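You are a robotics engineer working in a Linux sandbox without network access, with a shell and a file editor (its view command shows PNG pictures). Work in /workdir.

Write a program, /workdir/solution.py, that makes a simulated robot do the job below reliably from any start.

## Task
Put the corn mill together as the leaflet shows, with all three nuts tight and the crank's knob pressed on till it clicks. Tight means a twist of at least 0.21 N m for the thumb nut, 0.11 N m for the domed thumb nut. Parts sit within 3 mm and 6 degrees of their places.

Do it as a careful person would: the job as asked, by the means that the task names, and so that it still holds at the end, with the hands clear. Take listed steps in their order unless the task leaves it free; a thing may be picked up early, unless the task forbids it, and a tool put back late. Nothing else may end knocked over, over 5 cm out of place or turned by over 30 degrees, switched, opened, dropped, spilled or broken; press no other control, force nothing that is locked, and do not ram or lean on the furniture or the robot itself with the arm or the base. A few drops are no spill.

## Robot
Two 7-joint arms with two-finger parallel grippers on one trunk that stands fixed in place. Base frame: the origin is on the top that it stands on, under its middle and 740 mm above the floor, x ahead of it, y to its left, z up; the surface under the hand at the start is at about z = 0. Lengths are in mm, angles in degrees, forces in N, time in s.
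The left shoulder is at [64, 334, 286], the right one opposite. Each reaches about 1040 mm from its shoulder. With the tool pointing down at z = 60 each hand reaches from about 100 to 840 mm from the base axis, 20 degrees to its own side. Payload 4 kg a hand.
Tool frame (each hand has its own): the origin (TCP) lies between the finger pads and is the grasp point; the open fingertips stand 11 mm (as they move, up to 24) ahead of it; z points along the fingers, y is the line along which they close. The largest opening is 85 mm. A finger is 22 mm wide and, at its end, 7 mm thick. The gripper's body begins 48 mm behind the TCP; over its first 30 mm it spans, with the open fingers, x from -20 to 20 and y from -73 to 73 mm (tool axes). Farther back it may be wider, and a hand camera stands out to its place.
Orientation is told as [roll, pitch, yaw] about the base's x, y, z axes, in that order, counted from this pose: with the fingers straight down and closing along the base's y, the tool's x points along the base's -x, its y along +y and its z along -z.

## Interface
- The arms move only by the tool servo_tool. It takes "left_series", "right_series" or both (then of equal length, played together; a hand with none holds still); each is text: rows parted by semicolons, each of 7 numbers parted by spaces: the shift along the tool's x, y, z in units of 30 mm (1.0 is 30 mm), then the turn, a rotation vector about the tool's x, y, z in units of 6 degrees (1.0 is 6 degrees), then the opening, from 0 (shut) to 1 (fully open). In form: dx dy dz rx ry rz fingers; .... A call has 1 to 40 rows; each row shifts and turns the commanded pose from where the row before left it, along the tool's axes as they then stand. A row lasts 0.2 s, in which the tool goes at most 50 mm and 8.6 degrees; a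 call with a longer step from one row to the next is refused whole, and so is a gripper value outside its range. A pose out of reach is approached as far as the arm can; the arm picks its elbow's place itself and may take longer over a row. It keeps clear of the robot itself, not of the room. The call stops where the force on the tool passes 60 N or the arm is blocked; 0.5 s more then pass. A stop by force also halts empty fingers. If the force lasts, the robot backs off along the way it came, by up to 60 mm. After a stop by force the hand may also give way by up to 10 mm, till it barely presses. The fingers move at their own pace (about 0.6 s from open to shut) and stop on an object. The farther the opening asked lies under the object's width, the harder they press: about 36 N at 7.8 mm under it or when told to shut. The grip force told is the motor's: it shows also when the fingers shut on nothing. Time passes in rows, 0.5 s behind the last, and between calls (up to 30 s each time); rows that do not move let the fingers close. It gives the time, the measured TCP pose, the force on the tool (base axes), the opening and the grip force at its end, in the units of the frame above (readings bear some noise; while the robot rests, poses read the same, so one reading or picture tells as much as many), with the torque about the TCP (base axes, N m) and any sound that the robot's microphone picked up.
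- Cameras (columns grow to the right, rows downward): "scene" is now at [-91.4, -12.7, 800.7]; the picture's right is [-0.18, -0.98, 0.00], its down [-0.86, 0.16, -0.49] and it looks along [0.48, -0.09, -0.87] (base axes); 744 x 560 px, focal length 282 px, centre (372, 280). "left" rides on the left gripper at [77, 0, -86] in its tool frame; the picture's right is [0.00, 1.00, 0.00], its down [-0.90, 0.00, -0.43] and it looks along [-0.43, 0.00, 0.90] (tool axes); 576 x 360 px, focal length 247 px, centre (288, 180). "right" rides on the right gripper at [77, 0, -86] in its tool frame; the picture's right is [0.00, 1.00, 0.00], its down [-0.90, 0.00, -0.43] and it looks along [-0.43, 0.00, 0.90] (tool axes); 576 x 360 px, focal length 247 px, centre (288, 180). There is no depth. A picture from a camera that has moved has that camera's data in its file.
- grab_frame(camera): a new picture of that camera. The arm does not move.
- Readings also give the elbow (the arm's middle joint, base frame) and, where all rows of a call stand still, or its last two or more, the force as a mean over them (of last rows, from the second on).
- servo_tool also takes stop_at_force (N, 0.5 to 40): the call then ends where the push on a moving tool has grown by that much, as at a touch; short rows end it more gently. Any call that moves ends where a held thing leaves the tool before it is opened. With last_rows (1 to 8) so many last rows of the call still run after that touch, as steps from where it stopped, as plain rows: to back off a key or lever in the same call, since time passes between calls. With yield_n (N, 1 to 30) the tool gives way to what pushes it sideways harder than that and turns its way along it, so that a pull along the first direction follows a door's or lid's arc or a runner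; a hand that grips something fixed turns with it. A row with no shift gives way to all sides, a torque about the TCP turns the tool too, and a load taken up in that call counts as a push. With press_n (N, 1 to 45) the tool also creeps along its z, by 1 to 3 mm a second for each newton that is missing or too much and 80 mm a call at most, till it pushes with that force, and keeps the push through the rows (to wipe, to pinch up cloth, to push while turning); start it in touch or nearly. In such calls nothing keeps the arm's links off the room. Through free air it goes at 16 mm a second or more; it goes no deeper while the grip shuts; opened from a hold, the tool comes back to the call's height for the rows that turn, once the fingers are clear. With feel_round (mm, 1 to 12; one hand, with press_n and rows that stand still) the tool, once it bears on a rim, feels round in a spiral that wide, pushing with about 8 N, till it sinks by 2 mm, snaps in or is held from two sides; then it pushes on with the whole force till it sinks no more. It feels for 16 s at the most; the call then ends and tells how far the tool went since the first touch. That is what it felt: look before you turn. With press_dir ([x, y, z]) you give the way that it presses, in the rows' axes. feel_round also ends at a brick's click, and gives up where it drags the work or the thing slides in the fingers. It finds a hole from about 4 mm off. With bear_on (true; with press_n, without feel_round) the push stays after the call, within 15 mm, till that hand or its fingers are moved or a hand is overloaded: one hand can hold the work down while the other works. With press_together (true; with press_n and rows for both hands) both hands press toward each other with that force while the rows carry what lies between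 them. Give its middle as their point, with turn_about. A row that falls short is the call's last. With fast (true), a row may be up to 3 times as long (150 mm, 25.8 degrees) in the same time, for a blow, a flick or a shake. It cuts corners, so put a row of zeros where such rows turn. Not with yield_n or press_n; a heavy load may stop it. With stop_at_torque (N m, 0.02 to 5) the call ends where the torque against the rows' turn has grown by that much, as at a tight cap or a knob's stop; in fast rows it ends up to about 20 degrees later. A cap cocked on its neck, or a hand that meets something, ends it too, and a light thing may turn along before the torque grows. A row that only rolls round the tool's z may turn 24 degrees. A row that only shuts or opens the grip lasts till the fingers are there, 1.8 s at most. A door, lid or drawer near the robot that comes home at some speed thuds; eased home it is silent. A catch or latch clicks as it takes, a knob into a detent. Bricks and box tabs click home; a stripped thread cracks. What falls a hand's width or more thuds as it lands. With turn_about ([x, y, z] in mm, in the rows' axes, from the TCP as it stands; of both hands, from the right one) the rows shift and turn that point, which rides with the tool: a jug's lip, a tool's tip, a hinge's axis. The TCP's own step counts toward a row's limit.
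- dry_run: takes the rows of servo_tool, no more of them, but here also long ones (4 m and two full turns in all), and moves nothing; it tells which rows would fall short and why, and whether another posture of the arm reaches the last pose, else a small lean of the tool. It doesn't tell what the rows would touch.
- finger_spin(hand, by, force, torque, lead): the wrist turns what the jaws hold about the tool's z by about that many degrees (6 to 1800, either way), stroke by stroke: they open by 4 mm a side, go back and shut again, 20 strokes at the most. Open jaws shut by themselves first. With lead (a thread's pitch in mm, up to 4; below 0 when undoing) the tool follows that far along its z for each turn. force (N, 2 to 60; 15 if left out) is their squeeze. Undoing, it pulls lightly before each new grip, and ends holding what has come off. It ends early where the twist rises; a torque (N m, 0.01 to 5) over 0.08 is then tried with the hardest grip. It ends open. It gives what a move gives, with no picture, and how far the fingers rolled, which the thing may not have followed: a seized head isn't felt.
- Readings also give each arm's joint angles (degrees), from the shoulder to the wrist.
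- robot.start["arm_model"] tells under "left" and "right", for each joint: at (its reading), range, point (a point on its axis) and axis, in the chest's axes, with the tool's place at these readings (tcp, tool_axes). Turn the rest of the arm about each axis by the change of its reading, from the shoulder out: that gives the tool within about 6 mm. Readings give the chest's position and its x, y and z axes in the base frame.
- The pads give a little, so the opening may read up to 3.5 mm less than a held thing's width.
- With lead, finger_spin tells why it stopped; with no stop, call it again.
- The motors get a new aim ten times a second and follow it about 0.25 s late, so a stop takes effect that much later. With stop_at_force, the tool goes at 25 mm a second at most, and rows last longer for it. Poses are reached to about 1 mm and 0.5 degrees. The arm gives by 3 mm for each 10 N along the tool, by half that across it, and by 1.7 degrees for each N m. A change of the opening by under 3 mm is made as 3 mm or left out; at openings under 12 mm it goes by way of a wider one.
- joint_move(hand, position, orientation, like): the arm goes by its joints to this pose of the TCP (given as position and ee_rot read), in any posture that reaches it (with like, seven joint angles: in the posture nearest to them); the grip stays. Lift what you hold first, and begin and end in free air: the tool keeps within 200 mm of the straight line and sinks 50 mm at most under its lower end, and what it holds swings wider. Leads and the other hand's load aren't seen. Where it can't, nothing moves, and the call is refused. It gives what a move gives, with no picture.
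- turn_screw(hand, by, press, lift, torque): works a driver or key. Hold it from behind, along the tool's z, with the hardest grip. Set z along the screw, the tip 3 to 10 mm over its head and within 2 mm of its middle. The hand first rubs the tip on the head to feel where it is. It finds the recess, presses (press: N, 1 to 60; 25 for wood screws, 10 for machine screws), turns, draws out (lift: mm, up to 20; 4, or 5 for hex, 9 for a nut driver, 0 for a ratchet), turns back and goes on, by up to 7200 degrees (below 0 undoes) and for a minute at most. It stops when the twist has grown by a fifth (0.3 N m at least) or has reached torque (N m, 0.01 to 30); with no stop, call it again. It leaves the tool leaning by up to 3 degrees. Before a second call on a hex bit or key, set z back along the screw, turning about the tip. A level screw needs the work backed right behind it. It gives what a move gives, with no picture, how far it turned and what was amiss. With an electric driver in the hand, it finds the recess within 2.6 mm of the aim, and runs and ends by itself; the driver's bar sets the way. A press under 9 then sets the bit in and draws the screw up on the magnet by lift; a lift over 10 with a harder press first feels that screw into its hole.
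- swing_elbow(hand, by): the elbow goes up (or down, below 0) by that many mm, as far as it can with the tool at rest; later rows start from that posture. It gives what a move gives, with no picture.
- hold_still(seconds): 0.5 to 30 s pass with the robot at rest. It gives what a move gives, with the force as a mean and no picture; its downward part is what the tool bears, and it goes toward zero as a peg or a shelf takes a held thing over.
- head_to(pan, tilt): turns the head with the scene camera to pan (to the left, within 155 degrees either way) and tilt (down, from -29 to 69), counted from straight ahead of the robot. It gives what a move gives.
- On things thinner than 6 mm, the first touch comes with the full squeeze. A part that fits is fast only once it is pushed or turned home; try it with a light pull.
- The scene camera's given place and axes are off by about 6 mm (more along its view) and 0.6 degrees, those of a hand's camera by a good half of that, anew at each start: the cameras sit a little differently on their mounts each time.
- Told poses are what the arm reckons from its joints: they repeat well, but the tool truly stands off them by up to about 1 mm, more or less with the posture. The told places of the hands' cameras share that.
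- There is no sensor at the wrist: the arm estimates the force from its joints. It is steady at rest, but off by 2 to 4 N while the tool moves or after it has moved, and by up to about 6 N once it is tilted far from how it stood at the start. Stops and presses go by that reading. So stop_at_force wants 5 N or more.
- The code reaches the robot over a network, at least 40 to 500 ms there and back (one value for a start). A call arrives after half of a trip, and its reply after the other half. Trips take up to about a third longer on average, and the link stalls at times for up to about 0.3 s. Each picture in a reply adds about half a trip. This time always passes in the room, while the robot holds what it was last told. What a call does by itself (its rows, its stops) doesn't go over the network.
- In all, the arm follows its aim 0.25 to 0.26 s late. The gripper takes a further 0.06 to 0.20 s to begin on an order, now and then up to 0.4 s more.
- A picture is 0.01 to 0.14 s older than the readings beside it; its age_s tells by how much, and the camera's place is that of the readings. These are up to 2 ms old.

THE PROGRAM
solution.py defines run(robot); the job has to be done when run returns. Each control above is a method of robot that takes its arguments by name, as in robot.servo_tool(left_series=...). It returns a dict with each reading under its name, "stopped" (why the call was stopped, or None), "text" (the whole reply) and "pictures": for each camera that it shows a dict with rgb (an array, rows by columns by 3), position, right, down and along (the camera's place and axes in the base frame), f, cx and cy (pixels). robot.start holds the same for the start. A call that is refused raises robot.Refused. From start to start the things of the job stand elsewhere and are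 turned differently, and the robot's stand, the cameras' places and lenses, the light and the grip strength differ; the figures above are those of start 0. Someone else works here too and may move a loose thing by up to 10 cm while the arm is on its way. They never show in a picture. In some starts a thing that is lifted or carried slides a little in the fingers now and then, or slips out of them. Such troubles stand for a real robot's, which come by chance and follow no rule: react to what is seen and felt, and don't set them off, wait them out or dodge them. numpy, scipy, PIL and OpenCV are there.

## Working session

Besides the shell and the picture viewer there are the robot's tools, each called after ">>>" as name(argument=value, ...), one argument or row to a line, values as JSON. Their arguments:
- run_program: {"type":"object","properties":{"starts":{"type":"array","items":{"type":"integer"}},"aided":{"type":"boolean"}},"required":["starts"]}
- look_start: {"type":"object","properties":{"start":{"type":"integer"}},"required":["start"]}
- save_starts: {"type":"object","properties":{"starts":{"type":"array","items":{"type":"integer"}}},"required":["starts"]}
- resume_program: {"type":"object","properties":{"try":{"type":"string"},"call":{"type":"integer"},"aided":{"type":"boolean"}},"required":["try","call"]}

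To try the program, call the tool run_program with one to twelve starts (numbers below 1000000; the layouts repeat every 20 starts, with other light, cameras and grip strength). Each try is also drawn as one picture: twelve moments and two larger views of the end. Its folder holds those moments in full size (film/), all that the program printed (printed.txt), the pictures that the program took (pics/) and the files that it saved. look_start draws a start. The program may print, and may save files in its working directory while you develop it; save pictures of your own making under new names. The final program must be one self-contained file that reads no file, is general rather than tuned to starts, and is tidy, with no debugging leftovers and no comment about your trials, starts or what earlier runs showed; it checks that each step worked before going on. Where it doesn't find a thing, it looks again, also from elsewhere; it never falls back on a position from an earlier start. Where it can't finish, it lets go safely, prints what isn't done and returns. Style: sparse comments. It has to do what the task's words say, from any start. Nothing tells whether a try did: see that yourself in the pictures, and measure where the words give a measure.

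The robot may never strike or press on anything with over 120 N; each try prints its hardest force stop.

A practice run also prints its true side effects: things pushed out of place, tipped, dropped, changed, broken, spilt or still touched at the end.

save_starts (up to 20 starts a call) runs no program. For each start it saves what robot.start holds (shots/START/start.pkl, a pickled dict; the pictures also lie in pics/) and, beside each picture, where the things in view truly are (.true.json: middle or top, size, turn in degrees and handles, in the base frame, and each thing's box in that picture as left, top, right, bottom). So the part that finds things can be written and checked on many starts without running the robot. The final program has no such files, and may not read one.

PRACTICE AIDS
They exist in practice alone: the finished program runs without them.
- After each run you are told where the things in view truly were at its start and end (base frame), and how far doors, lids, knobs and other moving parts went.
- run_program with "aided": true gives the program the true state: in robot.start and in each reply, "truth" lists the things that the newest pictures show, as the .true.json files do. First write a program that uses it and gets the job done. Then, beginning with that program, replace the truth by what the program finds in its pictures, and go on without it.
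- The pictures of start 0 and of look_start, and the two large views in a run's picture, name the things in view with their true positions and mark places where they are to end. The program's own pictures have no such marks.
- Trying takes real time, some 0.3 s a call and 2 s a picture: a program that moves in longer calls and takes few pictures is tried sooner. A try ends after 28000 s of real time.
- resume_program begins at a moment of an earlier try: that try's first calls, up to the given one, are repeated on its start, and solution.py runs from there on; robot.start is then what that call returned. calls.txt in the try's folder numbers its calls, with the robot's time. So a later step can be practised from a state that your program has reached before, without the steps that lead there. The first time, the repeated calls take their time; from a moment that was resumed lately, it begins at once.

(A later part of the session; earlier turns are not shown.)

>>> run_program(
  starts=[1,3,4,6,10,11,12,16,17,19],
  aided=true,
)

```text
start 1: the program ran to its end; ended at 1367 s after 454 calls; force stops 0; side effects: none; picture: runs/016_start1/film.png
truly, at the start (base frame, mm): corn mill case middle [333.0, -94.0, 88.0], turned 20.0 degrees; meal drawer middle [241.0, 116.0, 22.0], turned -92.0 degrees; ring burr middle [285.0, 437.0, 13.0], turned 148.0 degrees; spindle middle [256.0, 287.0, 84.0], turned -106.0 degrees; cone burr middle [568.0, 242.0, 16.0], turned 53.0 degrees; hopper middle [401.0, 97.0, 29.0], turned -75.0 degrees; bridge middle [504.0, -390.0, 6.0], turned -3.0 degrees; brass bush middle [304.0, -358.0, 12.0], turned -53.0 degrees; setting ring middle [378.0, -481.0, 8.0], turned 179.0 degrees; crank middle [469.0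, -568.0, 16.0], turned -2.0 degrees; sleeve middle [501.0, 187.0, 38.0], turned -78.0 degrees; sleeve middle [314.0, 216.0, 38.0], turned -60.0 degrees; thumb nut middle [144.0, -121.0, 8.0], turned 124.0 degrees; thumb nut middle [170.0, 17.0, 8.0], turned 130.0 degrees; crank knob middle [168.0, -274.0, 15.0], turned 134.0 degrees; leaflet middle [579.0, -85.0, 133.0], turned -90.0 degrees
truly, at the end (base frame, mm): corn mill case middle [333.0, -94.0, 88.0], turned 20.0 degrees; meal drawer middle [340.0, -114.0, 34.0], turned 20.0 degrees; ring burr middle [667.0, 303.0, 28.0], turned -153.0 degrees; spindle middle [256.0, 287.0, 84.0], turned -106.0 degrees; cone burr middle [568.0, 242.0, 16.0], turned 53.0 degrees; hopper middle [401.0, 97.0, 29.0], turned -75.0 degrees; bridge middle [504.0, -390.0, 6.0], turned -3.0 degrees; brass bush middle [304.0, -358.0, 12.0], turned -53.0 degrees; setting ring middle [378.0, -481.0, 8.0], turned 179.0 degrees; crank middle [501.0, -658.0, 16.0], turned -24.0 degrees; sleeve middle [501.0, 187.0, 38.0], turned -78.0 degrees; sleeve middle [314.0, 216.0, 38.0], turned -60.0 degrees; thumb nut middle [144.0, -121.0, 8.0], turned 124.0 degrees; thumb nut middle [606.0, 134.0, 15.0], turned -7.0 degrees; domed thumb nut middle [267.0, -542.0, 10.0], turned 74.0 degrees; crank knob middle [168.0, -274.0, 15.0], turned 134.0 degrees
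drawer: dropped on purpose
drawer: the drawer is not where it was
drawer: the drawer is not to be found
drawer: the right arm was stopped: stopped in row 10 (right hand): the force on the tool changed by as much as was asked; the commanded pose now lies on the row's line, as far along as the tool got
drawer: the drawer is not where it was
drawer: the right arm was stopped: stopped in row 9 (right hand): the force on the tool changed by as much as was asked; the commanded pose now lies on the row's line, as far along as the tool got
drawer: the drawer is not where it was
ring burr: dropped on purpose
ring burr: no grip suits the ring burr
ring burr: no grip suits the ring burr
ring burr: no grip suits the ring burr
ring burr: no grip suits the ring burr
ring burr: no grip suits the ring burr
ring burr: no grip suits the ring burr
ring burr: no grip suits the ring burr
ring burr: no grip suits the ring burr
ring burr: no grip suits the ring burr
ring burr: no grip suits the ring burr
ring burr: no grip suits the ring burr
end

start 3: the program ran to its end; ended at 1190 s after 459 calls; force stops 0; side effects: none; picture: runs/016_start3/film.png
truly, at the start (base frame, mm): corn mill case middle [428.0, 1.0, 88.0], turned -93.0 degrees; meal drawer middle [122.0, 99.0, 22.0], turned 158.0 degrees; ring burr middle [234.0, 433.0, 13.0], turned -7.0 degrees; spindle middle [455.0, 462.0, 84.0], turned -89.0 degrees; cone burr middle [376.0, 511.0, 16.0], turned 4.0 degrees; hopper middle [393.0, 234.0, 29.0], turned -109.0 degrees; bridge middle [545.0, -250.0, 6.0], turned 14.0 degrees; brass bush middle [255.0, -53.0, 12.0], turned -124.0 degrees; setting ring middle [359.0, -303.0, 8.0], turned -18.0 degrees; crank middle [373.0, -189.0, 16.0],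 turned 33.0 degrees; sleeve middle [517.0, 369.0, 38.0], turned -87.0 degrees; sleeve middle [402.0, 403.0, 38.0], turned -56.0 degrees; thumb nut middle [464.0, -142.0, 8.0], turned 90.0 degrees; thumb nut middle [321.0, 117.0, 8.0], turned 82.0 degrees; domed thumb nut middle [518.0, -384.0, 10.0], turned 172.0 degrees; crank knob middle [280.0, -192.0, 15.0], turned 21.0 degrees
truly, at the end (base frame, mm): corn mill case middle [428.0, 1.0, 88.0], turned -93.0 degrees; meal drawer middle [406.0, 2.0, 34.0], turned -93.0 degrees; ring burr middle [177.0, -143.0, 27.0], turned 85.0 degrees; spindle middle [455.0, 462.0, 84.0], turned -89.0 degrees; cone burr middle [376.0, 511.0, 16.0], turned 4.0 degrees; hopper middle [393.0, 234.0, 29.0], turned -109.0 degrees; bridge middle [545.0, -249.0, 6.0], turned 13.0 degrees; brass bush middle [315.0, -112.0, 12.0], turned -113.0 degrees; setting ring middle [164.0, -183.0, 8.0], turned 130.0 degrees; crank middle [345.0, -353.0, 16.0], turned -165.0 degrees; sleeve middle [517.0, 369.0, 38.0], turned -87.0 degrees; sleeve middle [402.0, 403.0, 38.0], turned -56.0 degrees; thumb nut middle [464.0, -142.0, 8.0], turned 90.0 degrees; thumb nut middle [321.0, 117.0, 8.0], turned 82.0 degrees; domed thumb nut middle [498.0, -404.0, 10.0], turned -154.0 degrees; crank knob middle [281.0, -195.0, 15.0], turned -30.0 degrees
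drawer: the bush is not where it was
ring burr: dropped on purpose
ring burr: the ring burr is not to be found
ring burr: the ring burr is not to be found
ring burr: no grip suits the ring burr
ring burr: no grip suits the ring burr
ring burr: no grip suits the ring burr
ring burr: no grip suits the ring burr
ring burr: no grip suits the ring burr
ring burr: no grip suits the ring burr
ring burr: no grip suits the ring burr
ring burr: no grip suits the ring burr
ring burr: no grip suits the ring burr
end

start 4: the program ran to its end; ended at 2013 s after 764 calls; force stops 0; side effects: mill setting on the floor; picture: runs/016_start4/film.png
truly, at the start (base frame, mm): corn mill case middle [362.0, 33.0, 88.0], turned -95.0 degrees; meal drawer middle [233.0, 233.0, 22.0], turned -82.0 degrees; ring burr middle [467.0, 439.0, 13.0], turned 173.0 degrees; spindle middle [210.0, 342.0, 84.0], turned -55.0 degrees; cone burr middle [391.0, 279.0, 16.0], turned 155.0 degrees; hopper middle [135.0, 82.0, 29.0], turned 71.0 degrees; bridge middle [504.0, -285.0, 6.0], turned -167.0 degrees; brass bush middle [284.0, -292.0, 12.0], turned -4.0 degrees; setting ring middle [302.0, -347.0, 8.0], turned 149.0 degrees; crank middle [212.0, -60.0, 16.0], turned -70.0 degrees; sleeve middle [468.0, 358.0, 38.0], turned -97.0 degrees; sleeve middle [393.0, 352.0, 38.0], turned -84.0 degrees; thumb nut middle [266.0, -153.0, 8.0], turned 121.0 degrees; thumb nut middle [139.0, -44.0, 8.0], turned -15.0 degrees; domed thumb nut middle [64.0, -135.0, 10.0], turned 69.0 degrees; crank knob middle [381.0, -382.0, 15.0], turned -98.0 degrees
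truly, at the end (base frame, mm): corn mill case middle [362.0, 33.0, 88.0], turned -95.0 degrees; meal drawer middle [341.0, 36.0, 34.0], turned -95.0 degrees; ring burr middle [362.0, 33.0, 87.0], turned 6.0 degrees; spindle middle [363.0, 33.0, 137.0], turned -5.0 degrees; cone burr middle [363.0, 33.0, 100.0], turned -107.0 degrees; hopper middle [362.0, 32.0, 121.0], turned -152.0 degrees; bridge middle [363.0, 33.0, 156.0], turned 85.0 degrees; brass bush middle [284.0, -292.0, 12.0], turned -4.0 degrees; crank middle [535.0, -437.0, 16.0], turned 45.0 degrees; sleeve middle [371.0, 121.0, 112.0], turned -132.0 degrees; sleeve middle [354.0, -55.0, 112.0], turned -155.0 degrees; thumb nut middle [266.0, -153.0, 8.0], turned 121.0 degrees; thumb nut middle [122.0, -140.0, 8.0], turned 24.0 degrees; domed thumb nut middle [64.0, -135.0, 10.0], turned 69.0 degrees; crank knob middle [381.0, -382.0, 15.0], turned -98.0 degrees; spindle holder middle [210.0, 342.0, 14.0], turned -55.0 degrees
drawer: dropped on purpose
drawer: dropped on purpose
ring burr: the ring burr is not where it was
ring burr: dropped on purpose
hopper: the fingers missed the hopper
sleeve: dropped on purpose
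bridge: dropped on purpose
end

start 6: the program ran to its end; ended at 1984 s after 827 calls; force stops 0; side effects: none; picture: runs/016_start6/film.png
truly, at the start (base frame, mm): corn mill case middle [416.0, 72.0, 88.0], turned -91.0 degrees; meal drawer middle [173.0, 36.0, 22.0], turned -83.0 degrees; ring burr middle [294.0, 280.0, 13.0], turned -169.0 degrees; spindle middle [313.0, 383.0, 84.0], turned -125.0 degrees; hopper middle [412.0, 256.0, 29.0], turned -87.0 degrees; bridge middle [607.0, -313.0, 6.0], turned -90.0 degrees; brass bush middle [302.0, -22.0, 12.0], turned 73.0 degrees; setting ring middle [373.0, -135.0, 8.0], turned -166.0 degrees; crank middle [177.0, -223.0, 16.0], turned 112.0 degrees; sleeve middle [504.0, 402.0, 38.0], turned -87.0 degrees; sleeve middle [521.0, 356.0, 38.0], turned -81.0 degrees; thumb nut middle [437.0, -163.0, 8.0], turned -114.0 degrees; thumb nut middle [506.0, -314.0, 8.0], turned 133.0 degrees; domed thumb nut middle [157.0, -108.0, 10.0], turned 92.0 degrees; crank knob middle [335.0, -281.0, 15.0], turned 77.0 degrees; leaflet middle [634.0, 63.0, 133.0], turned -90.0 degrees
truly, at the end (base frame, mm): corn mill case middle [416.0, 72.0, 88.0], turned -91.0 degrees; meal drawer middle [395.0, 73.0, 34.0], turned -91.0 degrees; ring burr middle [417.0, 72.0, 87.0], turned -24.0 degrees; spindle middle [416.0, 72.0, 137.0], turned 93.0 degrees; cone burr middle [417.0, 73.0, 100.0], turned -106.0 degrees; hopper middle [417.0, 73.0, 121.0], turned -17.0 degrees; bridge middle [491.0, 610.0, 16.0], turned -82.0 degrees; brass bush middle [302.0, -22.0, 12.0], turned 73.0 degrees; setting ring middle [373.0, -135.0, 8.0], turned -166.0 degrees; crank middle [404.0, -399.0, 16.0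], turned 1.0 degrees; sleeve middle [418.0, 160.0, 112.0], turned 17.0 degrees; sleeve middle [414.0, -16.0, 112.0], turned -115.0 degrees; thumb nut middle [552.0, -534.0, 15.0], turned 83.0 degrees; thumb nut middle [506.0, -314.0, 8.0], turned 133.0 degrees; domed thumb nut middle [157.0, -108.0, 10.0], turned 92.0 degrees; crank knob middle [335.0, -281.0, 15.0], turned 77.0 degrees
drawer: dropped on purpose
drawer: the drawer is not where it was
ring burr: dropped on purpose
spindle: dropped on purpose
spindle: the spindle slipped out of the fingers
spindle: dropped on purpose
spindle: the spindle slipped out of the fingers
cone burr: the cone burr slipped out of the fingers
sleeve: the sleeve slipped out of the fingers
bridge: dropped on purpose
bridge: the bridge is not to be found
bridge: the bridge is not to be found
bridge: the bridge is not to be found
bridge: the bridge is not to be found
bridge: the bridge is not to be found
bridge: the bridge is not to be found
bridge: the bridge is not to be found
bridge: the bridge is not to be found
bridge: the bridge is not to be found
bridge: the bridge is not to be found
bridge: the bridge is not to be found
end

start 10: the program ran to its end; ended at 1039 s after 366 calls; force stops 0; side effects: none; picture: runs/016_start10/film.png
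truly, at the start (base frame, mm): corn mill case middle [269.0, -94.0, 88.0], turned 171.0 degrees; meal drawer middle [188.0, 93.0, 22.0], turned -125.0 degrees; ring burr middle [276.0, 417.0, 13.0], turned 105.0 degrees; spindle middle [282.0, 327.0, 84.0], turned -71.0 degrees; cone burr middle [403.0, 249.0, 16.0], turned 59.0 degrees; hopper middle [424.0, 90.0, 29.0], turned -109.0 degrees; bridge middle [405.0, -352.0, 6.0], turned -171.0 degrees; brass bush middle [599.0, -359.0, 12.0], turned -154.0 degrees; setting ring middle [185.0, -310.0, 8.0], turned -131.0 degrees; crank middle [333.0, -227.0, 16.0], turned -179.0 degrees; sleeve middle [550.0, 226.0, 38.0], turned -107.0 degrees; sleeve middle [371.0, 301.0, 38.0], turned -86.0 degrees; thumb nut middle [399.0, -436.0, 8.0], turned 168.0 degrees; thumb nut middle [358.0, -539.0, 8.0], turned -18.0 degrees; domed thumb nut middle [542.0, -439.0, 10.0], turned -72.0 degrees; leaflet middle [631.0, -74.0, 133.0], turned -88.0 degrees
truly, at the end (base frame, mm): corn mill case middle [269.0, -94.0, 88.0], turned 171.0 degrees; meal drawer middle [273.0, -73.0, 34.0], turned 171.0 degrees; ring burr middle [413.0, 408.0, 13.0], turned 109.0 degrees; spindle middle [282.0, 327.0, 84.0], turned -71.0 degrees; cone burr middle [403.0, 249.0, 16.0], turned 59.0 degrees; hopper middle [424.0, 90.0, 29.0], turned -109.0 degrees; bridge middle [405.0, -352.0, 6.0], turned -171.0 degrees; brass bush middle [599.0, -359.0, 12.0], turned -154.0 degrees; setting ring middle [402.0, -548.0, 8.0], turned -113.0 degrees; crank middle [536.0, 450.0, 16.0], turned 155.0 degrees; sleeve middle [550.0, 226.0, 38.0], turned -107.0 degrees; sleeve middle [371.0, 301.0, 38.0], turned -86.0 degrees; thumb nut middle [410.0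, -265.0, 8.0], turned 115.0 degrees; thumb nut middle [356.0, -539.0, 8.0], turned -15.0 degrees; domed thumb nut middle [542.0, -439.0, 10.0], turned -72.0 degrees; crank knob middle [177.0, -449.0, 15.0], turned 146.0 degrees
drawer: the drawer slipped out of the fingers
ring burr: the ring burr slipped out of the fingers
ring burr: dropped on purpose
ring burr: the ring burr is not to be found
ring burr: no grip suits the ring burr
ring burr: no grip suits the ring burr
ring burr: no grip suits the ring burr
ring burr: no grip suits the ring burr
ring burr: no grip suits the ring burr
ring burr: no grip suits the ring burr
ring burr: no grip suits the ring burr
ring burr: no grip suits the ring burr
ring burr: no grip suits the ring burr
end

start 11: the program ran to its end; ended at 1295 s after 589 calls; force stops 0; side effects: none; picture: runs/016_start11/film.png
truly, at the start (base frame, mm): corn mill case middle [433.0, -4.0, 88.0], turned -90.0 degrees; meal drawer middle [160.0, 142.0, 22.0], turned 45.0 degrees; ring burr middle [538.0, 323.0, 13.0], turned -139.0 degrees; spindle middle [198.0, 315.0, 84.0], turned -126.0 degrees; cone burr middle [366.0, 154.0, 16.0], turned -167.0 degrees; hopper middle [184.0, -128.0, 29.0], turned 41.0 degrees; bridge middle [446.0, -481.0, 6.0], turned 101.0 degrees; brass bush middle [394.0, -230.0, 12.0], turned 38.0 degrees; setting ring middle [179.0, -329.0, 8.0], turned -75.0 degrees; crank middle [239.0, -573.0, 16.0], turned 178.0 degrees; sleeve middle [508.0, 197.0, 38.0], turned -125.0 degrees; sleeve middle [322.0, 225.0, 38.0], turned -66.0 degrees; thumb nut middle [313.0, -155.0, 8.0], turned 97.0 degrees; thumb nut middle [191.0, -383.0, 8.0], turned 97.0 degrees; domed thumb nut middle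 [453.0, -269.0, 10.0], turned 65.0 degrees; crank knob middle [293.0, -319.0, 15.0], turned -100.0 degrees
truly, at the end (base frame, mm): corn mill case middle [433.0, -4.0, 88.0], turned -90.0 degrees; meal drawer middle [412.0, -3.0, 34.0], turned -90.0 degrees; ring burr middle [434.0, -4.0, 87.0], turned 130.0 degrees; spindle middle [433.0, -4.0, 137.0], turned 0.0 degrees; cone burr middle [433.0, -5.0, 100.0], turned 154.0 degrees; hopper middle [433.0, -4.0, 121.0], turned 100.0 degrees; bridge middle [433.0, -5.0, 156.0], turned 90.0 degrees; brass bush middle [433.0, -4.0, 162.0], turned -153.0 degrees; setting ring middle [186.0, -48.0, 8.0], turned -58.0 degrees; crank middle [186.0, -542.0, 16.0], turned 135.0 degrees; sleeve middle [433.0, 85.0, 112.0], turned 157.0 degrees; sleeve middle [433.0, -92.0, 112.0], turned 123.0 degrees; thumb nut middle [293.0, -211.0, 8.0], turned -175.0 degrees; thumb nut middle [191.0, -383.0, 8.0], turned 97.0 degrees; domed thumb nut middle [453.0, -269.0, 10.0], turned 65.0 degrees; crank knob middle [296.0, -320.0, 15.0], turned -49.0 degrees
drawer: dropped on purpose
cone burr: dropped on purpose
sleeve: dropped on purpose
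sleeve: the sleeve slipped out of the fingers
bridge: dropped on purpose
bush: dropped on purpose
end

start 12: the program ran to its end; ended at 2129 s after 861 calls; force stops 0; side effects: mill nut was dropped, not set down; mill crank was dropped, not set down; mill hopper was dropped, not set down; picture: runs/016_start12/film.png
truly, at the start (base frame, mm): corn mill case middle [348.0, -176.0, 88.0], turned -81.0 degrees; meal drawer middle [137.0, 30.0, 22.0], turned 158.0 degrees; ring burr middle [299.0, 109.0, 13.0], turned 68.0 degrees; spindle middle [214.0, 297.0, 84.0], turned -106.0 degrees; cone burr middle [161.0, -167.0, 16.0], turned 54.0 degrees; hopper middle [407.0, 87.0, 29.0], turned -90.0 degrees; bridge middle [491.0, -481.0, 6.0], turned -98.0 degrees; brass bush middle [408.0, -519.0, 12.0], turned -147.0 degrees; setting ring middle [270.0, -337.0, 8.0], turned -36.0 degrees; crank middle [277.0, -493.0, 16.0], turned 84.0 degrees; sleeve middle [490.0, 178.0, 38.0], turned -64.0 degrees; sleeve middle [299.0, 242.0, 38.0], turned -76.0 degrees; thumb nut middle [527.0, -627.0, 8.0], turned -69.0 degrees; thumb nut middle [162.0, -234.0, 8.0], turned -110.0 degrees; domed thumb nut middle [210.0, -287.0, 10.0], turned -82.0 degrees; crank knob middle [348.0, -348.0, 15.0], turned 27.0 degrees
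truly, at the end (base frame, mm): corn mill case middle [348.0, -176.0, 88.0], turned -81.0 degrees; meal drawer middle [327.0, -180.0, 34.0], turned -81.0 degrees; ring burr middle [347.0, -176.0, 87.0], turned 46.0 degrees; spindle middle [348.0, -176.0, 137.0], turned 9.0 degrees; cone burr middle [349.0, -176.0, 100.0], turned -133.0 degrees; hopper middle [520.0, 204.0, 29.0], turned 92.0 degrees; bridge middle [349.0, -176.0, 156.0], turned -81.0 degrees; brass bush middle [408.0, -519.0, 12.0], turned -147.0 degrees; setting ring middle [270.0, -337.0, 8.0], turned -36.0 degrees; crank middle [9.0, -699.0, 11.0], turned -128.0 degrees; sleeve middle [334.0, -89.0, 112.0], turned -144.0 degrees; sleeve middle [362.0, -262.0, 112.0], turned 32.0 degrees; thumb nut middle [527.0, -627.0, 8.0], turned -69.0 degrees; thumb nut middle [250.0, 31.0, 8.0], turned 180.0 degrees; domed thumb nut middle [315.0, 31.0, 10.0], turned 75.0 degrees; crank knob middle [348.0, -348.0, 15.0], turned 27.0 degrees
drawer: dropped on purpose
drawer: the drawer is not home
drawer: the drawer is not home
drawer: the drawer is not home
spindle: dropped on purpose
hopper: dropped on purpose
hopper: the hopper is not to be found
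hopper: the hopper is not to be found
hopper: the hopper is not to be found
hopper: the hopper is not to be found
hopper: the hopper is not to be found
hopper: the hopper is not to be found
hopper: the hopper is not to be found
hopper: the hopper is not to be found
hopper: the hopper is not to be found
hopper: the hopper is not to be found
hopper: the hopper is not to be found
sleeve: dropped on purpose
bridge: dropped on purpose
end

start 16: the program ran to its end; ended at 731 s after 264 calls; force stops 0; side effects: none; picture: runs/016_start16/film.png
truly, at the start (base frame, mm): corn mill case middle [389.0, 47.0, 88.0], turned -93.0 degrees; meal drawer middle [214.0, 224.0, 22.0], turned -115.0 degrees; ring burr middle [242.0, 405.0, 13.0], turned -54.0 degrees; spindle middle [336.0, 390.0, 84.0], turned -118.0 degrees; cone burr middle [416.0, 391.0, 16.0], turned -147.0 degrees; hopper middle [452.0, 279.0, 29.0], turned -175.0 degrees; bridge middle [350.0, -420.0, 6.0], turned -167.0 degrees; brass bush middle [84.0, -241.0, 12.0], turned 164.0 degrees; setting ring middle [306.0, -240.0, 8.0], turned 127.0 degrees; crank middle [267.0, 43.0, 16.0], turned 68.0 degrees; sleeve middle [345.0, 305.0, 38.0], turned -55.0 degrees; sleeve middle [480.0, 370.0, 38.0], turned -115.0 degrees; thumb nut middle [344.0, -152.0, 8.0], turned 166.0 degrees; thumb nut middle [479.0, -334.0, 8.0], turned -61.0 degrees; domed thumb nut middle [219.0, -243.0, 10.0], turned 54.0 degrees; crank knob middle [419.0, -113.0, 15.0], turned 64.0 degrees
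truly, at the end (base frame, mm): corn mill case middle [389.0, 47.0, 88.0], turned -93.0 degrees; meal drawer middle [581.0, -320.0, 22.0], turned 33.0 degrees; ring burr middle [506.0, 691.0, 12.0], turned -142.0 degrees; spindle middle [336.0, 390.0, 84.0], turned -118.0 degrees; cone burr middle [416.0, 391.0, 16.0], turned -147.0 degrees; hopper middle [452.0, 279.0, 29.0], turned -175.0 degrees; bridge middle [350.0, -420.0, 6.0], turned -167.0 degrees; brass bush middle [84.0, -241.0, 12.0], turned 164.0 degrees; setting ring middle [306.0, -240.0, 8.0], turned 127.0 degrees; crank middle [520.0, 448.0, 16.0], turned 33.0 degrees; sleeve middle [345.0, 305.0, 38.0], turned -55.0 degrees; sleeve middle [480.0, 370.0, 38.0], turned -115.0 degrees; thumb nut middle [344.0, -152.0, 8.0], turned 166.0 degrees; thumb nut middle [441.0, -251.0, 8.0], turned -126.0 degrees; domed thumb nut middle [219.0, -243.0, 10.0], turned 54.0 degrees; crank knob middle [193.0, -122.0, 23.0], turned -58.0 degrees
drawer: dropped on purpose
drawer: no grip suits the drawer
drawer: no grip suits the drawer
drawer: no grip suits the drawer
drawer: no grip suits the drawer
drawer: no grip suits the drawer
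drawer: no grip suits the drawer
drawer: no grip suits the drawer
drawer: no grip suits the drawer
drawer: no grip suits the drawer
drawer: no grip suits the drawer
drawer: no grip suits the drawer
ring burr: dropped on purpose
ring burr: the ring burr is not to be found
ring burr: no grip suits the ring burr
ring burr: no grip suits the ring burr
ring burr: no grip suits the ring burr
ring burr: no grip suits the ring burr
ring burr: no grip suits the ring burr
ring burr: no grip suits the ring burr
ring burr: no grip suits the ring burr
ring burr: no grip suits the ring burr
ring burr: no grip suits the ring burr
ring burr: no grip suits the ring burr
end

start 17: the program ran to its end; ended at 1810 s after 720 calls; force stops 0; side effects: none; picture: runs/016_start17/film.png
truly, at the start (base frame, mm): corn mill case middle [421.0, -173.0, 88.0], turned -77.0 degrees; meal drawer middle [261.0, 31.0, 22.0], turned -4.0 degrees; ring burr middle [308.0, 350.0, 13.0], turned 72.0 degrees; spindle middle [217.0, 286.0, 84.0], turned -119.0 degrees; cone burr middle [248.0, -96.0, 16.0], turned 113.0 degrees; hopper middle [419.0, 70.0, 29.0], turned 28.0 degrees; bridge middle [529.0, -428.0, 6.0], turned -26.0 degrees; setting ring middle [384.0, -665.0, 8.0], turned 129.0 degrees; crank middle [152.0, -113.0, 16.0], turned 177.0 degrees; sleeve middle [491.0, 190.0, 38.0], turned -60.0 degrees; sleeve middle [307.0, 187.0, 38.0], turned -77.0 degrees; thumb nut middle [330.0, -510.0, 8.0], turned -101.0 degrees; domed thumb nut middle [345.0, -339.0, 10.0], turned 168.0 degrees; leaflet middle [629.0, -135.0, 133.0], turned -90.0 degrees
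truly, at the end (base frame, mm): corn mill case middle [421.0, -173.0, 88.0], turned -77.0 degrees; meal drawer middle [400.0, -178.0, 34.0], turned -77.0 degrees; ring burr middle [421.0, -174.0, 87.0], turned -101.0 degrees; spindle middle [421.0, -174.0, 137.0], turned -74.0 degrees; cone burr middle [421.0, -174.0, 100.0], turned -175.0 degrees; hopper middle [422.0, -173.0, 121.0], turned 122.0 degrees; bridge middle [421.0, -174.0, 156.0], turned -78.0 degrees; brass bush middle [134.0, -398.0, 12.0], turned 97.0 degrees; setting ring middle [721.0, -699.0, 17.0], turned -25.0 degrees; crank middle [467.0, 335.0, 16.0], turned 135.0 degrees; sleeve middle [440.0, -259.0, 112.0], turned -37.0 degrees; sleeve middle [402.0, -87.0, 112.0], turned 12.0 degrees; thumb nut middle [210.0, -503.0, 8.0], turned 13.0 degrees; thumb nut middle [330.0, -510.0, 8.0], turned -101.0 degrees; domed thumb nut middle [275.0, -376.0, 10.0], turned -95.0 degrees; crank knob middle [253.0, -584.0, 15.0], turned 124.0 degrees
drawer: the drawer is not home
ring burr: dropped on purpose
spindle: dropped on purpose
hopper: dropped on purpose
sleeve: dropped on purpose
bridge: dropped on purpose
end

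start 19: the program ran to its end; ended at 584 s after 230 calls; force stops 0; side effects: mill drawer is still touched; picture: runs/016_start19/film.png
truly, at the start (base frame, mm): corn mill case middle [385.0, 106.0, 88.0], turned -93.0 degrees; meal drawer middle [266.0, 362.0, 22.0], turned 87.0 degrees; ring burr middle [69.0, 460.0, 13.0], turned -98.0 degrees; spindle middle [273.0, 524.0, 84.0], turned -101.0 degrees; cone burr middle [462.0, 465.0, 16.0], turned 179.0 degrees; hopper middle [199.0, 176.0, 29.0], turned 121.0 degrees; bridge middle [491.0, -330.0, 6.0], turned -97.0 degrees; brass bush middle [428.0, -94.0, 12.0], turned -73.0 degrees; setting ring middle [428.0, -150.0, 8.0], turned -40.0 degrees; crank middle [203.0, -79.0, 16.0], turned -169.0 degrees; sleeve middle [376.0, 379.0, 38.0], turned -54.0 degrees; sleeve middle [489.0, 523.0, 38.0], turned -114.0 degrees; thumb nut middle [366.0, -286.0, 8.0], turned 99.0 degrees; thumb nut middle [246.0, -165.0, 8.0], turned 21.0 degrees; domed thumb nut middle [257.0, 16.0, 10.0], turned -37.0 degrees; crank knob middle [322.0, -173.0, 15.0], turned -88.0 degrees
truly, at the end (base frame, mm): corn mill case middle [385.0, 106.0, 88.0], turned -93.0 degrees; meal drawer middle [266.0, 362.0, 118.0], turned 87.0 degrees; ring burr middle [69.0, 460.0, 13.0], turned -98.0 degrees; spindle middle [273.0, 524.0, 84.0], turned -101.0 degrees; cone burr middle [462.0, 465.0, 16.0], turned 179.0 degrees; hopper middle [90.0, -174.0, 29.0], turned -25.0 degrees; bridge middle [491.0, -330.0, 6.0], turned -97.0 degrees; brass bush middle [428.0, -94.0, 12.0], turned -73.0 degrees; setting ring middle [428.0, -150.0, 8.0], turned -40.0 degrees; crank middle [215.0, -227.0, 7.0], turned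 98.0 degrees; sleeve middle [376.0, 379.0, 38.0], turned -54.0 degrees; thumb nut middle [246.0, -165.0, 8.0], turned 21.0 degrees; domed thumb nut middle [195.0, -404.0, 13.0], turned 40.0 degrees; crank knob middle [186.0, -63.0, 23.0], turned 6.0 degrees; spindle holder middle [273.0, 524.0, 14.0], turned -101.0 degrees; leaflet middle [573.0, 26.0, 133.0], turned -89.0 degrees
drawer: dropped on purpose
erator.Generator.integers
  File "numpy/random/_bounded_integers.pyx", line 1334, in numpy.random._bounded_integers._rand_int64
ValueError: high <= 0
```

```bash
cd /workdir; for s in 1 3 4 6 10; do echo "== $s"; grep -E "DROP|COMPARE|RESULT|TROUBLE|set aside|reach for" runs/016_start$s/notes.txt | sed -E 's/ +/ /g; s/\[([0-9]+) [0-9]+s\]/\1/; s/([0-9])\.[0-9]+ /\1 /g; s/COMPARE/C/; s/belief //' | awk '{k=$0; sub(/^[0-9]+ /,"",k)} k!=p{print} {p=k}' | cut -c1-150; done
```

```text
== 1
39 reach for crank right 15 6.34
44 TROUBLE the crank is not where it was
60 C crank found [ 501 -658 16. ] [0. 0. 1.] truth [501.0, -658.0, 16.0] 0 -24 [0.0, 32.0]
60 RESULT crank no take
61 reach for thumb nut left 30 11.5
73 DROP thumb nut 115 141 [427 299 160.33]
76 TROUBLE dropped on purpose
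92 C thumb nut found [605 133 14.39] [-1. 0. 0.] truth [606.0, 134.0, 15.0] 90 -7 [-4.0, 33.0]
92 TROUBLE no grip suits the thumb nut
92 RESULT thumb nut failed
92 reach for domed nut right 50 21.33
103 DROP domed nut 98 55 [ 242 -485 68.95]
106 TROUBLE dropped on purpose
121 C domed nut found [ 233 -399 9.55] [0. 0. 1.] truth [233.0, -400.0, 10.0] 0 73 [0.0, 19.0]
121 set aside domed nut [ 266 -542 0. ] [0. 0. 1.]
121 reach for domed nut right 30 13.44
144 C domed nut found [ 266 -542 9.55] [0. 0. 1.] truth [267.0, -542.0, 10.0] 0 74 [0.0, 19.0]
144 RESULT domed nut done
146 reach for drawer right 0 9.72
160 DROP drawer 79 84 [190 112 152.71]
163 TROUBLE dropped on purpose
182 C drawer found [ 41 111 45 ] [-1. -0. 0.] truth [46.0, 109.0, 44.0] 90 -39 [-6.0, 93.0]
182 set aside drawer [204 96 0. ] [0. 0. 1.]
182 reach for drawer right -52 26.94
187 TROUBLE the drawer is not where it was
242 C drawer lost [ 45 111 45 ] [-1. -0. 0.] truth [46.0, 109.0, 44.0] 90 -39 [-6.0, 93.0]
242 TROUBLE the drawer is not to be found
254 C drawer found [ 41 111 45 ] [-1. -0. 0.] truth [46.0, 109.0, 44.0] 90 -39 [-6.0, 93.0]
254 set aside drawer [204 96 0. ] [0. 0. 1.]
254 reach for drawer right 52 39.44
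263 TROUBLE the right arm was stopped: stopped in row 10 (right hand): the force on the tool changed by as much as was asked; the commanded pose now l
264 set aside drawer [204 96 0. ] [0. 0. 1.]
264 reach for drawer right -52 33.08
268 TROUBLE the drawer is not where it was
275 C drawer found [ 43 109 45 ] [-1. -0. 0.] truth [46.0, 108.0, 44.0] 90 -40 [-6.0, 93.0]
275 set aside drawer [204 96 0. ] [0. 0. 1.]
275 reach for drawer right 52 44.92
283 TROUBLE the right arm was stopped: stopped in row 9 (right hand): the force on the tool changed by as much as was asked; the commanded pose now li
284 set aside drawer [204 96 0. ] [0. 0. 1.]
284 reach for drawer right -52 38.69
288 TROUBLE the drawer is not where it was
345 C drawer found [ 39 110 45 ] [-1. -0. 0.] truth [45.0, 107.0, 44.0] 90 -41 [-6.0, 93.0]
345 set aside drawer [204 96 0. ] [0. 0. 1.]
345 reach for drawer right 40 62.4
372 reach for drawer right 0 1.33
409 RESULT drawer fitted
410 reach for ring burr left 15 8.91
425 DROP ring burr 99 93 [425 301 125.11]
428 TROUBLE dropped on purpose
447 C ring burr found [667 302 27.59] [-1. 0. 0.] truth [667.0, 303.0, 28.0] 90 -153 [-2.0, 59.0]
447 TROUBLE no grip suits the ring burr
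447 RESULT ring burr failed
== 3
53 reach for crank left 30 11.57
75 DROP crank 115 119 [ 202 -331 204.26]
78 TROUBLE dropped on purpose
85 C crank found [ 345 -351 16. ] [0. 0. 1.] truth [345.0, -353.0, 16.0] 0 -165 [0.0, 32.0]
89 RESULT crank done
89 reach for setting ring left 45 16.24
102 DROP setting ring 125 81 [ 433 -453 104.17]
105 TROUBLE dropped on purpose
116 C setting ring found [ 448 -306 16.62] [-1. 0. 0.] truth [448.0, -307.0, 17.0] 90 103 [-7.0, 41.0]
116 set aside setting ring [ 161 -138 16 ] [-1. 0. 0.]
116 reach for setting ring right 90 61.44
145 C setting ring found [ 169 -131 16.62] [-1. 0. 0.] truth [170.0, -132.0, 16.0] 90 90 [-4.0, 37.0]
145 set aside setting ring [ 169 -138 0. ] [0. 0. 1.]
145 reach for setting ring left -60 40.11
170 C setting ring found [ 169 -138 7.85] [0. 0. 1.] truth [169.0, -138.0, 8.0] 0 135 [0.0, 16.0]
170 RESULT setting ring done
170 reach for domed nut right 30 11.22
182 DROP domed nut 79 68 [ 405 -478 80.72]
185 TROUBLE dropped on purpose
197 C domed nut found [ 497 -417 12.15] [-1. 0. 0.] truth [497.0, -419.0, 13.0] 90 176 [-4.0, 29.0]
197 set aside domed nut [ 488 -403 12 ] [-1. 0. 0.]
197 reach for domed nut right -90 33.51
225 C domed nut found [ 496 -404 12.15] [-1. 0. 0.] truth [497.0, -405.0, 13.0] 90 -91 [-4.0, 29.0]
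225 set aside domed nut [ 497 -403 0. ] [0. 0. 1.]
225 reach for domed nut right -60 36.04
251 C domed nut found [ 497 -403 9.55] [0. 0. 1.] truth [498.0, -404.0, 10.0] 0 -154 [0.0, 19.0]
251 RESULT domed nut done
252 set aside bush [ 257 -116 0. ] [0. 0. 1.]
252 reach for bush left 0 1.78
257 TROUBLE the bush is not where it was
268 C bush found [ 314 -112 11.85] [0. 0. 1.] truth [315.0, -112.0, 12.0] 0 -113 [0.0, 24.0]
268 reach for drawer right 0 11.86
305 reach for ring burr left 30 13.02
316 DROP ring burr 84 49 [180 165 76.81]
319 TROUBLE dropped on purpose
369 C ring burr lost [-10 339 27.59] [-1. 0. 0.] truth [177.0, -143.0, 27.0] 90 85 [-11.0, 66.0]
369 TROUBLE the ring burr is not to be found
408 C ring burr lost [-10 339 27.59] [-1. 0. 0.] truth [177.0, -143.0, 27.0] 90 85 [-11.0, 66.0]
408 TROUBLE the ring burr is not to be found
453 C ring burr found [ 27 355 27.59] [-1. 0. 0.] truth [177.0, -143.0, 27.0] 90 85 [-11.0, 66.0]
453 TROUBLE no grip suits the ring burr
453 RESULT ring burr failed
== 4
50 reach for crank left 30 12.1
63 DROP crank 112 80 [ 592 -411 95.44]
66 TROUBLE dropped on purpose
78 C crank found [ 626 -344 16. ] [0. 0. 1.] truth [627.0, -345.0, 16.0] 0 68 [0.0, 32.0]
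78 set aside crank [ 505 -464 0. ] [0. 0. 1.]
78 reach for crank left -40 22.85
106 C crank found [ 534 -437 16. ] [0. 0. 1.] truth [535.0, -437.0, 16.0] 0 45 [0.0, 32.0]
106 RESULT crank done
106 reach for thumb nut left 45 17.3
117 DROP thumb nut 70 86 [ 179 -200 98.83]
120 TROUBLE dropped on purpose
130 C thumb nut found [ 122 -139 7 ] [0. 0. 1.] truth [122.0, -140.0, 8.0] 0 24 [0.0, 15.0]
135 RESULT thumb nut done
135 reach for setting ring right 45 18.22
151 DROP setting ring 112 86 [ 198 -211 107.71]
154 TROUBLE dropped on purpose
218 C setting ring found [ 84 367 16.62] [-1. 0. 0.] truth [-416.0, -79.0, -723.0] 90 103 [-743.0, -703.0]
218 TROUBLE no grip suits the setting ring
218 RESULT setting ring failed
220 set aside hopper [316 487 0. ] [0. 0. 1.]
220 reach for hopper left 0 5.1
232 DROP hopper 72 62 [228 461 100.47]
235 TROUBLE dropped on purpose
242 C hopper found [136 547 50.72] [-0 0. 0.45] truth [145.0, 541.0, 42.0] 63 31 [-20.0, 104.0]
242 reach for drawer left 20 17.22
255 DROP drawer 75 73 [325 468 144.21]
258 TROUBLE dropped on purpose
265 C drawer found [334 453 21 ] [0. 0. 1.] truth [335.0, 447.0, 22.0] 0 -23 [0.0, 44.0]
265 reach for drawer left 20 9.12
302 RESULT drawer fitted
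303 reach for ring burr left 0 1.88
308 TROUBLE the ring burr is not where it was
319 C ring burr found [375 427 13 ] [0. 0. 1.] truth [375.0, 427.0, 13.0] 0 169 [0.0, 26.0]
319 reach for ring burr left 0 4.09
331 DROP ring burr 70 88 [516 499 114.26]
334 TROUBLE dropped on purpose
340 C ring burr found [517 475 27.59] [-1. 0. 0.] truth [517.0, 476.0, 28.0] 90 -8 [-1.0, 57.0]
340 reach for ring burr left 45 25.7
362 RESULT ring burr fitted
363 reach for spindle left 30 14.86
429 C setting ring lost [ 472 -168 16.62] [-1. 0. 0.] truth [-416.0, -79.0, -723.0] 90 103 [-743.0, -703.0]
429 reach for cone burr left 30 11.48
452 reach for hopper left -30 12.01
461 TROUBLE the fingers missed the hopper
519 C hopper found [156 554 50.72] [-0 0. 0.45] truth [162.0, 549.0, 42.0] 63 32 [-36.0, 120.0]
519 C setting ring lost [ 472 -168 16.62] [-1. 0. 0.] truth [-416.0, -79.0, -723.0] 90 103 [-743.0, -703.0]
519 reach for hopper left -30 12.24
540 reach for sleeve left 0 3.5
552 DROP sleeve 72 99 [435 451 108.94]
555 TROUBLE dropped on purpose
620 C sleeve found [511 474 9 ] [-1. 0. 0.] truth [512.0, 474.0, 10.0] 90 -49 [0.0, 19.0]
620 C setting ring lost [-34 242 16.62] [-1. 0. 0.] truth [-416.0, -79.0, -723.0] 90 103 [-743.0, -703.0]
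620 reach for sleeve right 50 38.05
643 RESULT sleeve fitted
644 reach for sleeve left 0 1.94
666 reach for bridge right 0 1.64
681 DROP bridge 87 85 [497 446 180.99]
684 TROUBLE dropped on purpose
739 C bridge found [417 418 6.05] [0. 0. 1.] truth [417.0, 418.0, 6.0] 180 -100 [0.0, 12.0]
739 C setting ring lost [ 92 368 16.62] [-1. 0. 0.] truth [-416.0, -79.0, -723.0] 90 103 [-743.0, -703.0]
739 reach for bridge left 0 2.79
760 RESULT bridge fitted
== 6
35 reach for crank left -15 24.94
47 DROP crank 82 46 [ 414 -447 57 ]
50 TROUBLE dropped on purpose
60 C crank found [ 490 -466 16. ] [0. 0. 1.] truth [491.0, -466.0, 16.0] 0 -28 [0.0, 32.0]
60 set aside crank [ 363 -400 0. ] [0. 0. 1.]
60 reach for crank right 40 22.98
83 C crank found [ 403 -400 16. ] [0. 0. 1.] truth [404.0, -399.0, 16.0] 0 1 [0.0, 32.0]
83 RESULT crank done
83 reach for thumb nut left 45 16.19
95 DROP thumb nut 93 82 [ 431 -119 98.19]
98 TROUBLE dropped on purpose
137 C thumb nut found [ 552 -534 14.39] [-1. 0. 0.] truth [552.0, -534.0, 15.0] 90 83 [-2.0, 32.0]
137 TROUBLE no grip suits the thumb nut
137 RESULT thumb nut failed
137 RESULT knob no take
138 reach for drawer right 0 10.87
153 DROP drawer 73 85 [183 545 156.02]
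156 TROUBLE dropped on purpose
196 C drawer found [224 585 45 ] [ 1. -0. 0.] truth [223.0, 587.0, 44.0] 90 12 [-6.0, 93.0]
196 reach for drawer left -40 15.65
199 TROUBLE the drawer is not where it was
206 C drawer found [225 585 45 ] [ 1. -0. 0.] truth [223.0, 587.0, 44.0] 90 12 [-6.0, 93.0]
206 reach for drawer left 40 27.46
244 RESULT drawer fitted
245 reach for ring burr right 0 6.59
258 DROP ring burr 79 82 [228 229 109.57]
261 TROUBLE dropped on purpose
270 C ring burr found [263 217 13 ] [0. 0. 1.] truth [264.0, 217.0, 13.0] 0 67 [0.0, 26.0]
270 reach for ring burr right 0 7.09
292 RESULT ring burr fitted
293 reach for spindle left 0 7.5
305 DROP spindle 75 69 [272 484 73.65]
308 TROUBLE dropped on purpose
352 C spindle found [199 530 8.94] [-1. 0. -0.04] truth [200.0, 532.0, 7.0] 92 -124 [-5.0, 19.0]
352 reach for spindle left -45 21.14
366 TROUBLE the spindle slipped out of the fingers
378 C spindle found [489 274 8.94] [-1. 0. -0.04] truth [492.0, 275.0, 7.0] 92 3 [-7.0, 21.0]
378 set aside hopper [211 525 0. ] [0. 0. 1.]
378 reach for hopper left 0 1.99
392 DROP hopper 92 69 [239 528 124.91]
395 TROUBLE dropped on purpose
402 C hopper found [217 566 28.15] [0. 0. 1.] truth [217.0, 567.0, 29.0] 0 -47 [0.0, 57.0]
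402 reach for spindle right 65 25.97
411 TROUBLE the spindle slipped out of the fingers
449 C spindle found [492 272 8.94] [-1. 0. -0.04] truth [495.0, 273.0, 7.0] 92 5 [-5.0, 19.0]
449 reach for spindle right 65 32.84
472 RESULT spindle fitted
473 reach for cone burr left 30 11.26
483 TROUBLE the cone burr slipped out of the fingers
493 C cone burr found [389 566 15.65] [-0. 0. -1.] truth [390.0, 567.0, 16.0] 180 95 [0.0, 32.0]
493 set aside cone burr [409 530 18.88] [-0 0. -0.28]
493 reach for cone burr left -125 45.32
520 C cone burr found [410 543 18 ] [-0 0. -0.28] truth [410.0, 545.0, 14.0] 106 15 [-16.0, 45.0]
520 reach for cone burr left 50 35.54
544 reach for hopper left 30 11.57
566 reach for sleeve left 0 1.46
576 TROUBLE the sleeve slipped out of the fingers
586 C sleeve found [521 356 38.25] [0. 0. 1.] truth [522.0, 357.0, 38.0] 0 -99 [0.0, 76.0]
586 reach for sleeve left 0 3.84
607 reach for sleeve left 0 1.55
628 reach for bridge right 0 2.91
641 DROP bridge 72 53 [475 507 154.29]
644 TROUBLE dropped on purpose
704 C bridge lost [474 501 155.49] [ 0 -0 0.31] truth [491.0, 610.0, 16.0] 90 -82 [0.0, 32.0]
704 TROUBLE the bridge is not to be found
760 C bridge lost [474 501 155.49] [ 0 -0 0.31] truth [491.0, 610.0, 16.0] 90 -82 [0.0, 32.0]
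760 TROUBLE the bridge is not to be found
820 C bridge lost [474 501 155.49] [ 0 -0 0.31] truth [491.0, 610.0, 16.0] 90 -82 [0.0, 32.0]
820 TROUBLE the bridge is not to be found
820 RESULT bridge failed
== 10
38 reach for crank left 30 20.12
52 DROP crank 116 105 [561 336 121.44]
55 TROUBLE dropped on purpose
64 C crank found [536 449 16. ] [0. 0. 1.] truth [536.0, 450.0, 16.0] 0 155 [0.0, 32.0]
68 RESULT crank done
68 reach for setting ring right 45 18.27
79 DROP setting ring 113 83 [ 478 -535 105.01]
82 TROUBLE dropped on purpose
90 C setting ring found [ 402 -547 7.85] [0. 0. 1.] truth [402.0, -548.0, 8.0] 0 -113 [0.0, 16.0]
94 RESULT setting ring done
94 reach for thumb nut left -45 16.46
108 DROP thumb nut 78 55 [ 407 -271 68.43]
111 TROUBLE dropped on purpose
120 C thumb nut found [ 420 -235 6 ] [-0. 0. -1.] truth [421.0, -235.0, 8.0] 180 33 [0.0, 15.0]
120 set aside thumb nut [ 402 -265 14 ] [-1. 0. 0.]
120 reach for thumb nut left 122 56.5
148 C thumb nut found [ 411 -268 14.39] [-1. 0. 0.] truth [410.0, -269.0, 15.0] 90 -90 [-6.0, 36.0]
148 set aside thumb nut [ 410 -265 0. ] [0. 0. 1.]
148 reach for thumb nut right -60 28.64
157 TROUBLE the thumb nut slipped out of the fingers
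166 C thumb nut found [ 414 -270 14.39] [-1. 0. 0.] truth [413.0, -270.0, 15.0] 90 -91 [-6.0, 36.0]
166 set aside thumb nut [ 410 -265 0. ] [0. 0. 1.]
166 reach for thumb nut right -60 35.1
191 C thumb nut found [ 410 -265 7 ] [0. 0. 1.] truth [410.0, -265.0, 8.0] 0 115 [0.0, 15.0]
191 RESULT thumb nut done
192 reach for drawer right 0 6.32
202 TROUBLE the drawer slipped out of the fingers
212 C drawer found [190 88 21 ] [0. 0. 1.] truth [184.0, 90.0, 22.0] 0 -125 [0.0, 44.0]
212 reach for drawer right 0 10.08
254 reach for ring burr left 15 10.33
263 TROUBLE the ring burr slipped out of the fingers
272 C ring burr found [274 418 13 ] [0. 0. 1.] truth [275.0, 418.0, 13.0] 0 102 [0.0, 26.0]
272 reach for ring burr left 15 14.39
284 DROP ring burr 75 58 [487 338 85.34]
287 TROUBLE dropped on purpose
350 C ring burr lost [482 349 88.65] [0 0 0.25] truth [413.0, 408.0, 13.0] 180 109 [0.0, 26.0]
350 TROUBLE the ring burr is not to be found
362 C ring burr found [ 18 302 27.59] [-1. 0. 0.] truth [413.0, 408.0, 13.0] 180 109 [0.0, 26.0]
362 TROUBLE no grip suits the ring burr
363 RESULT ring burr failed
```

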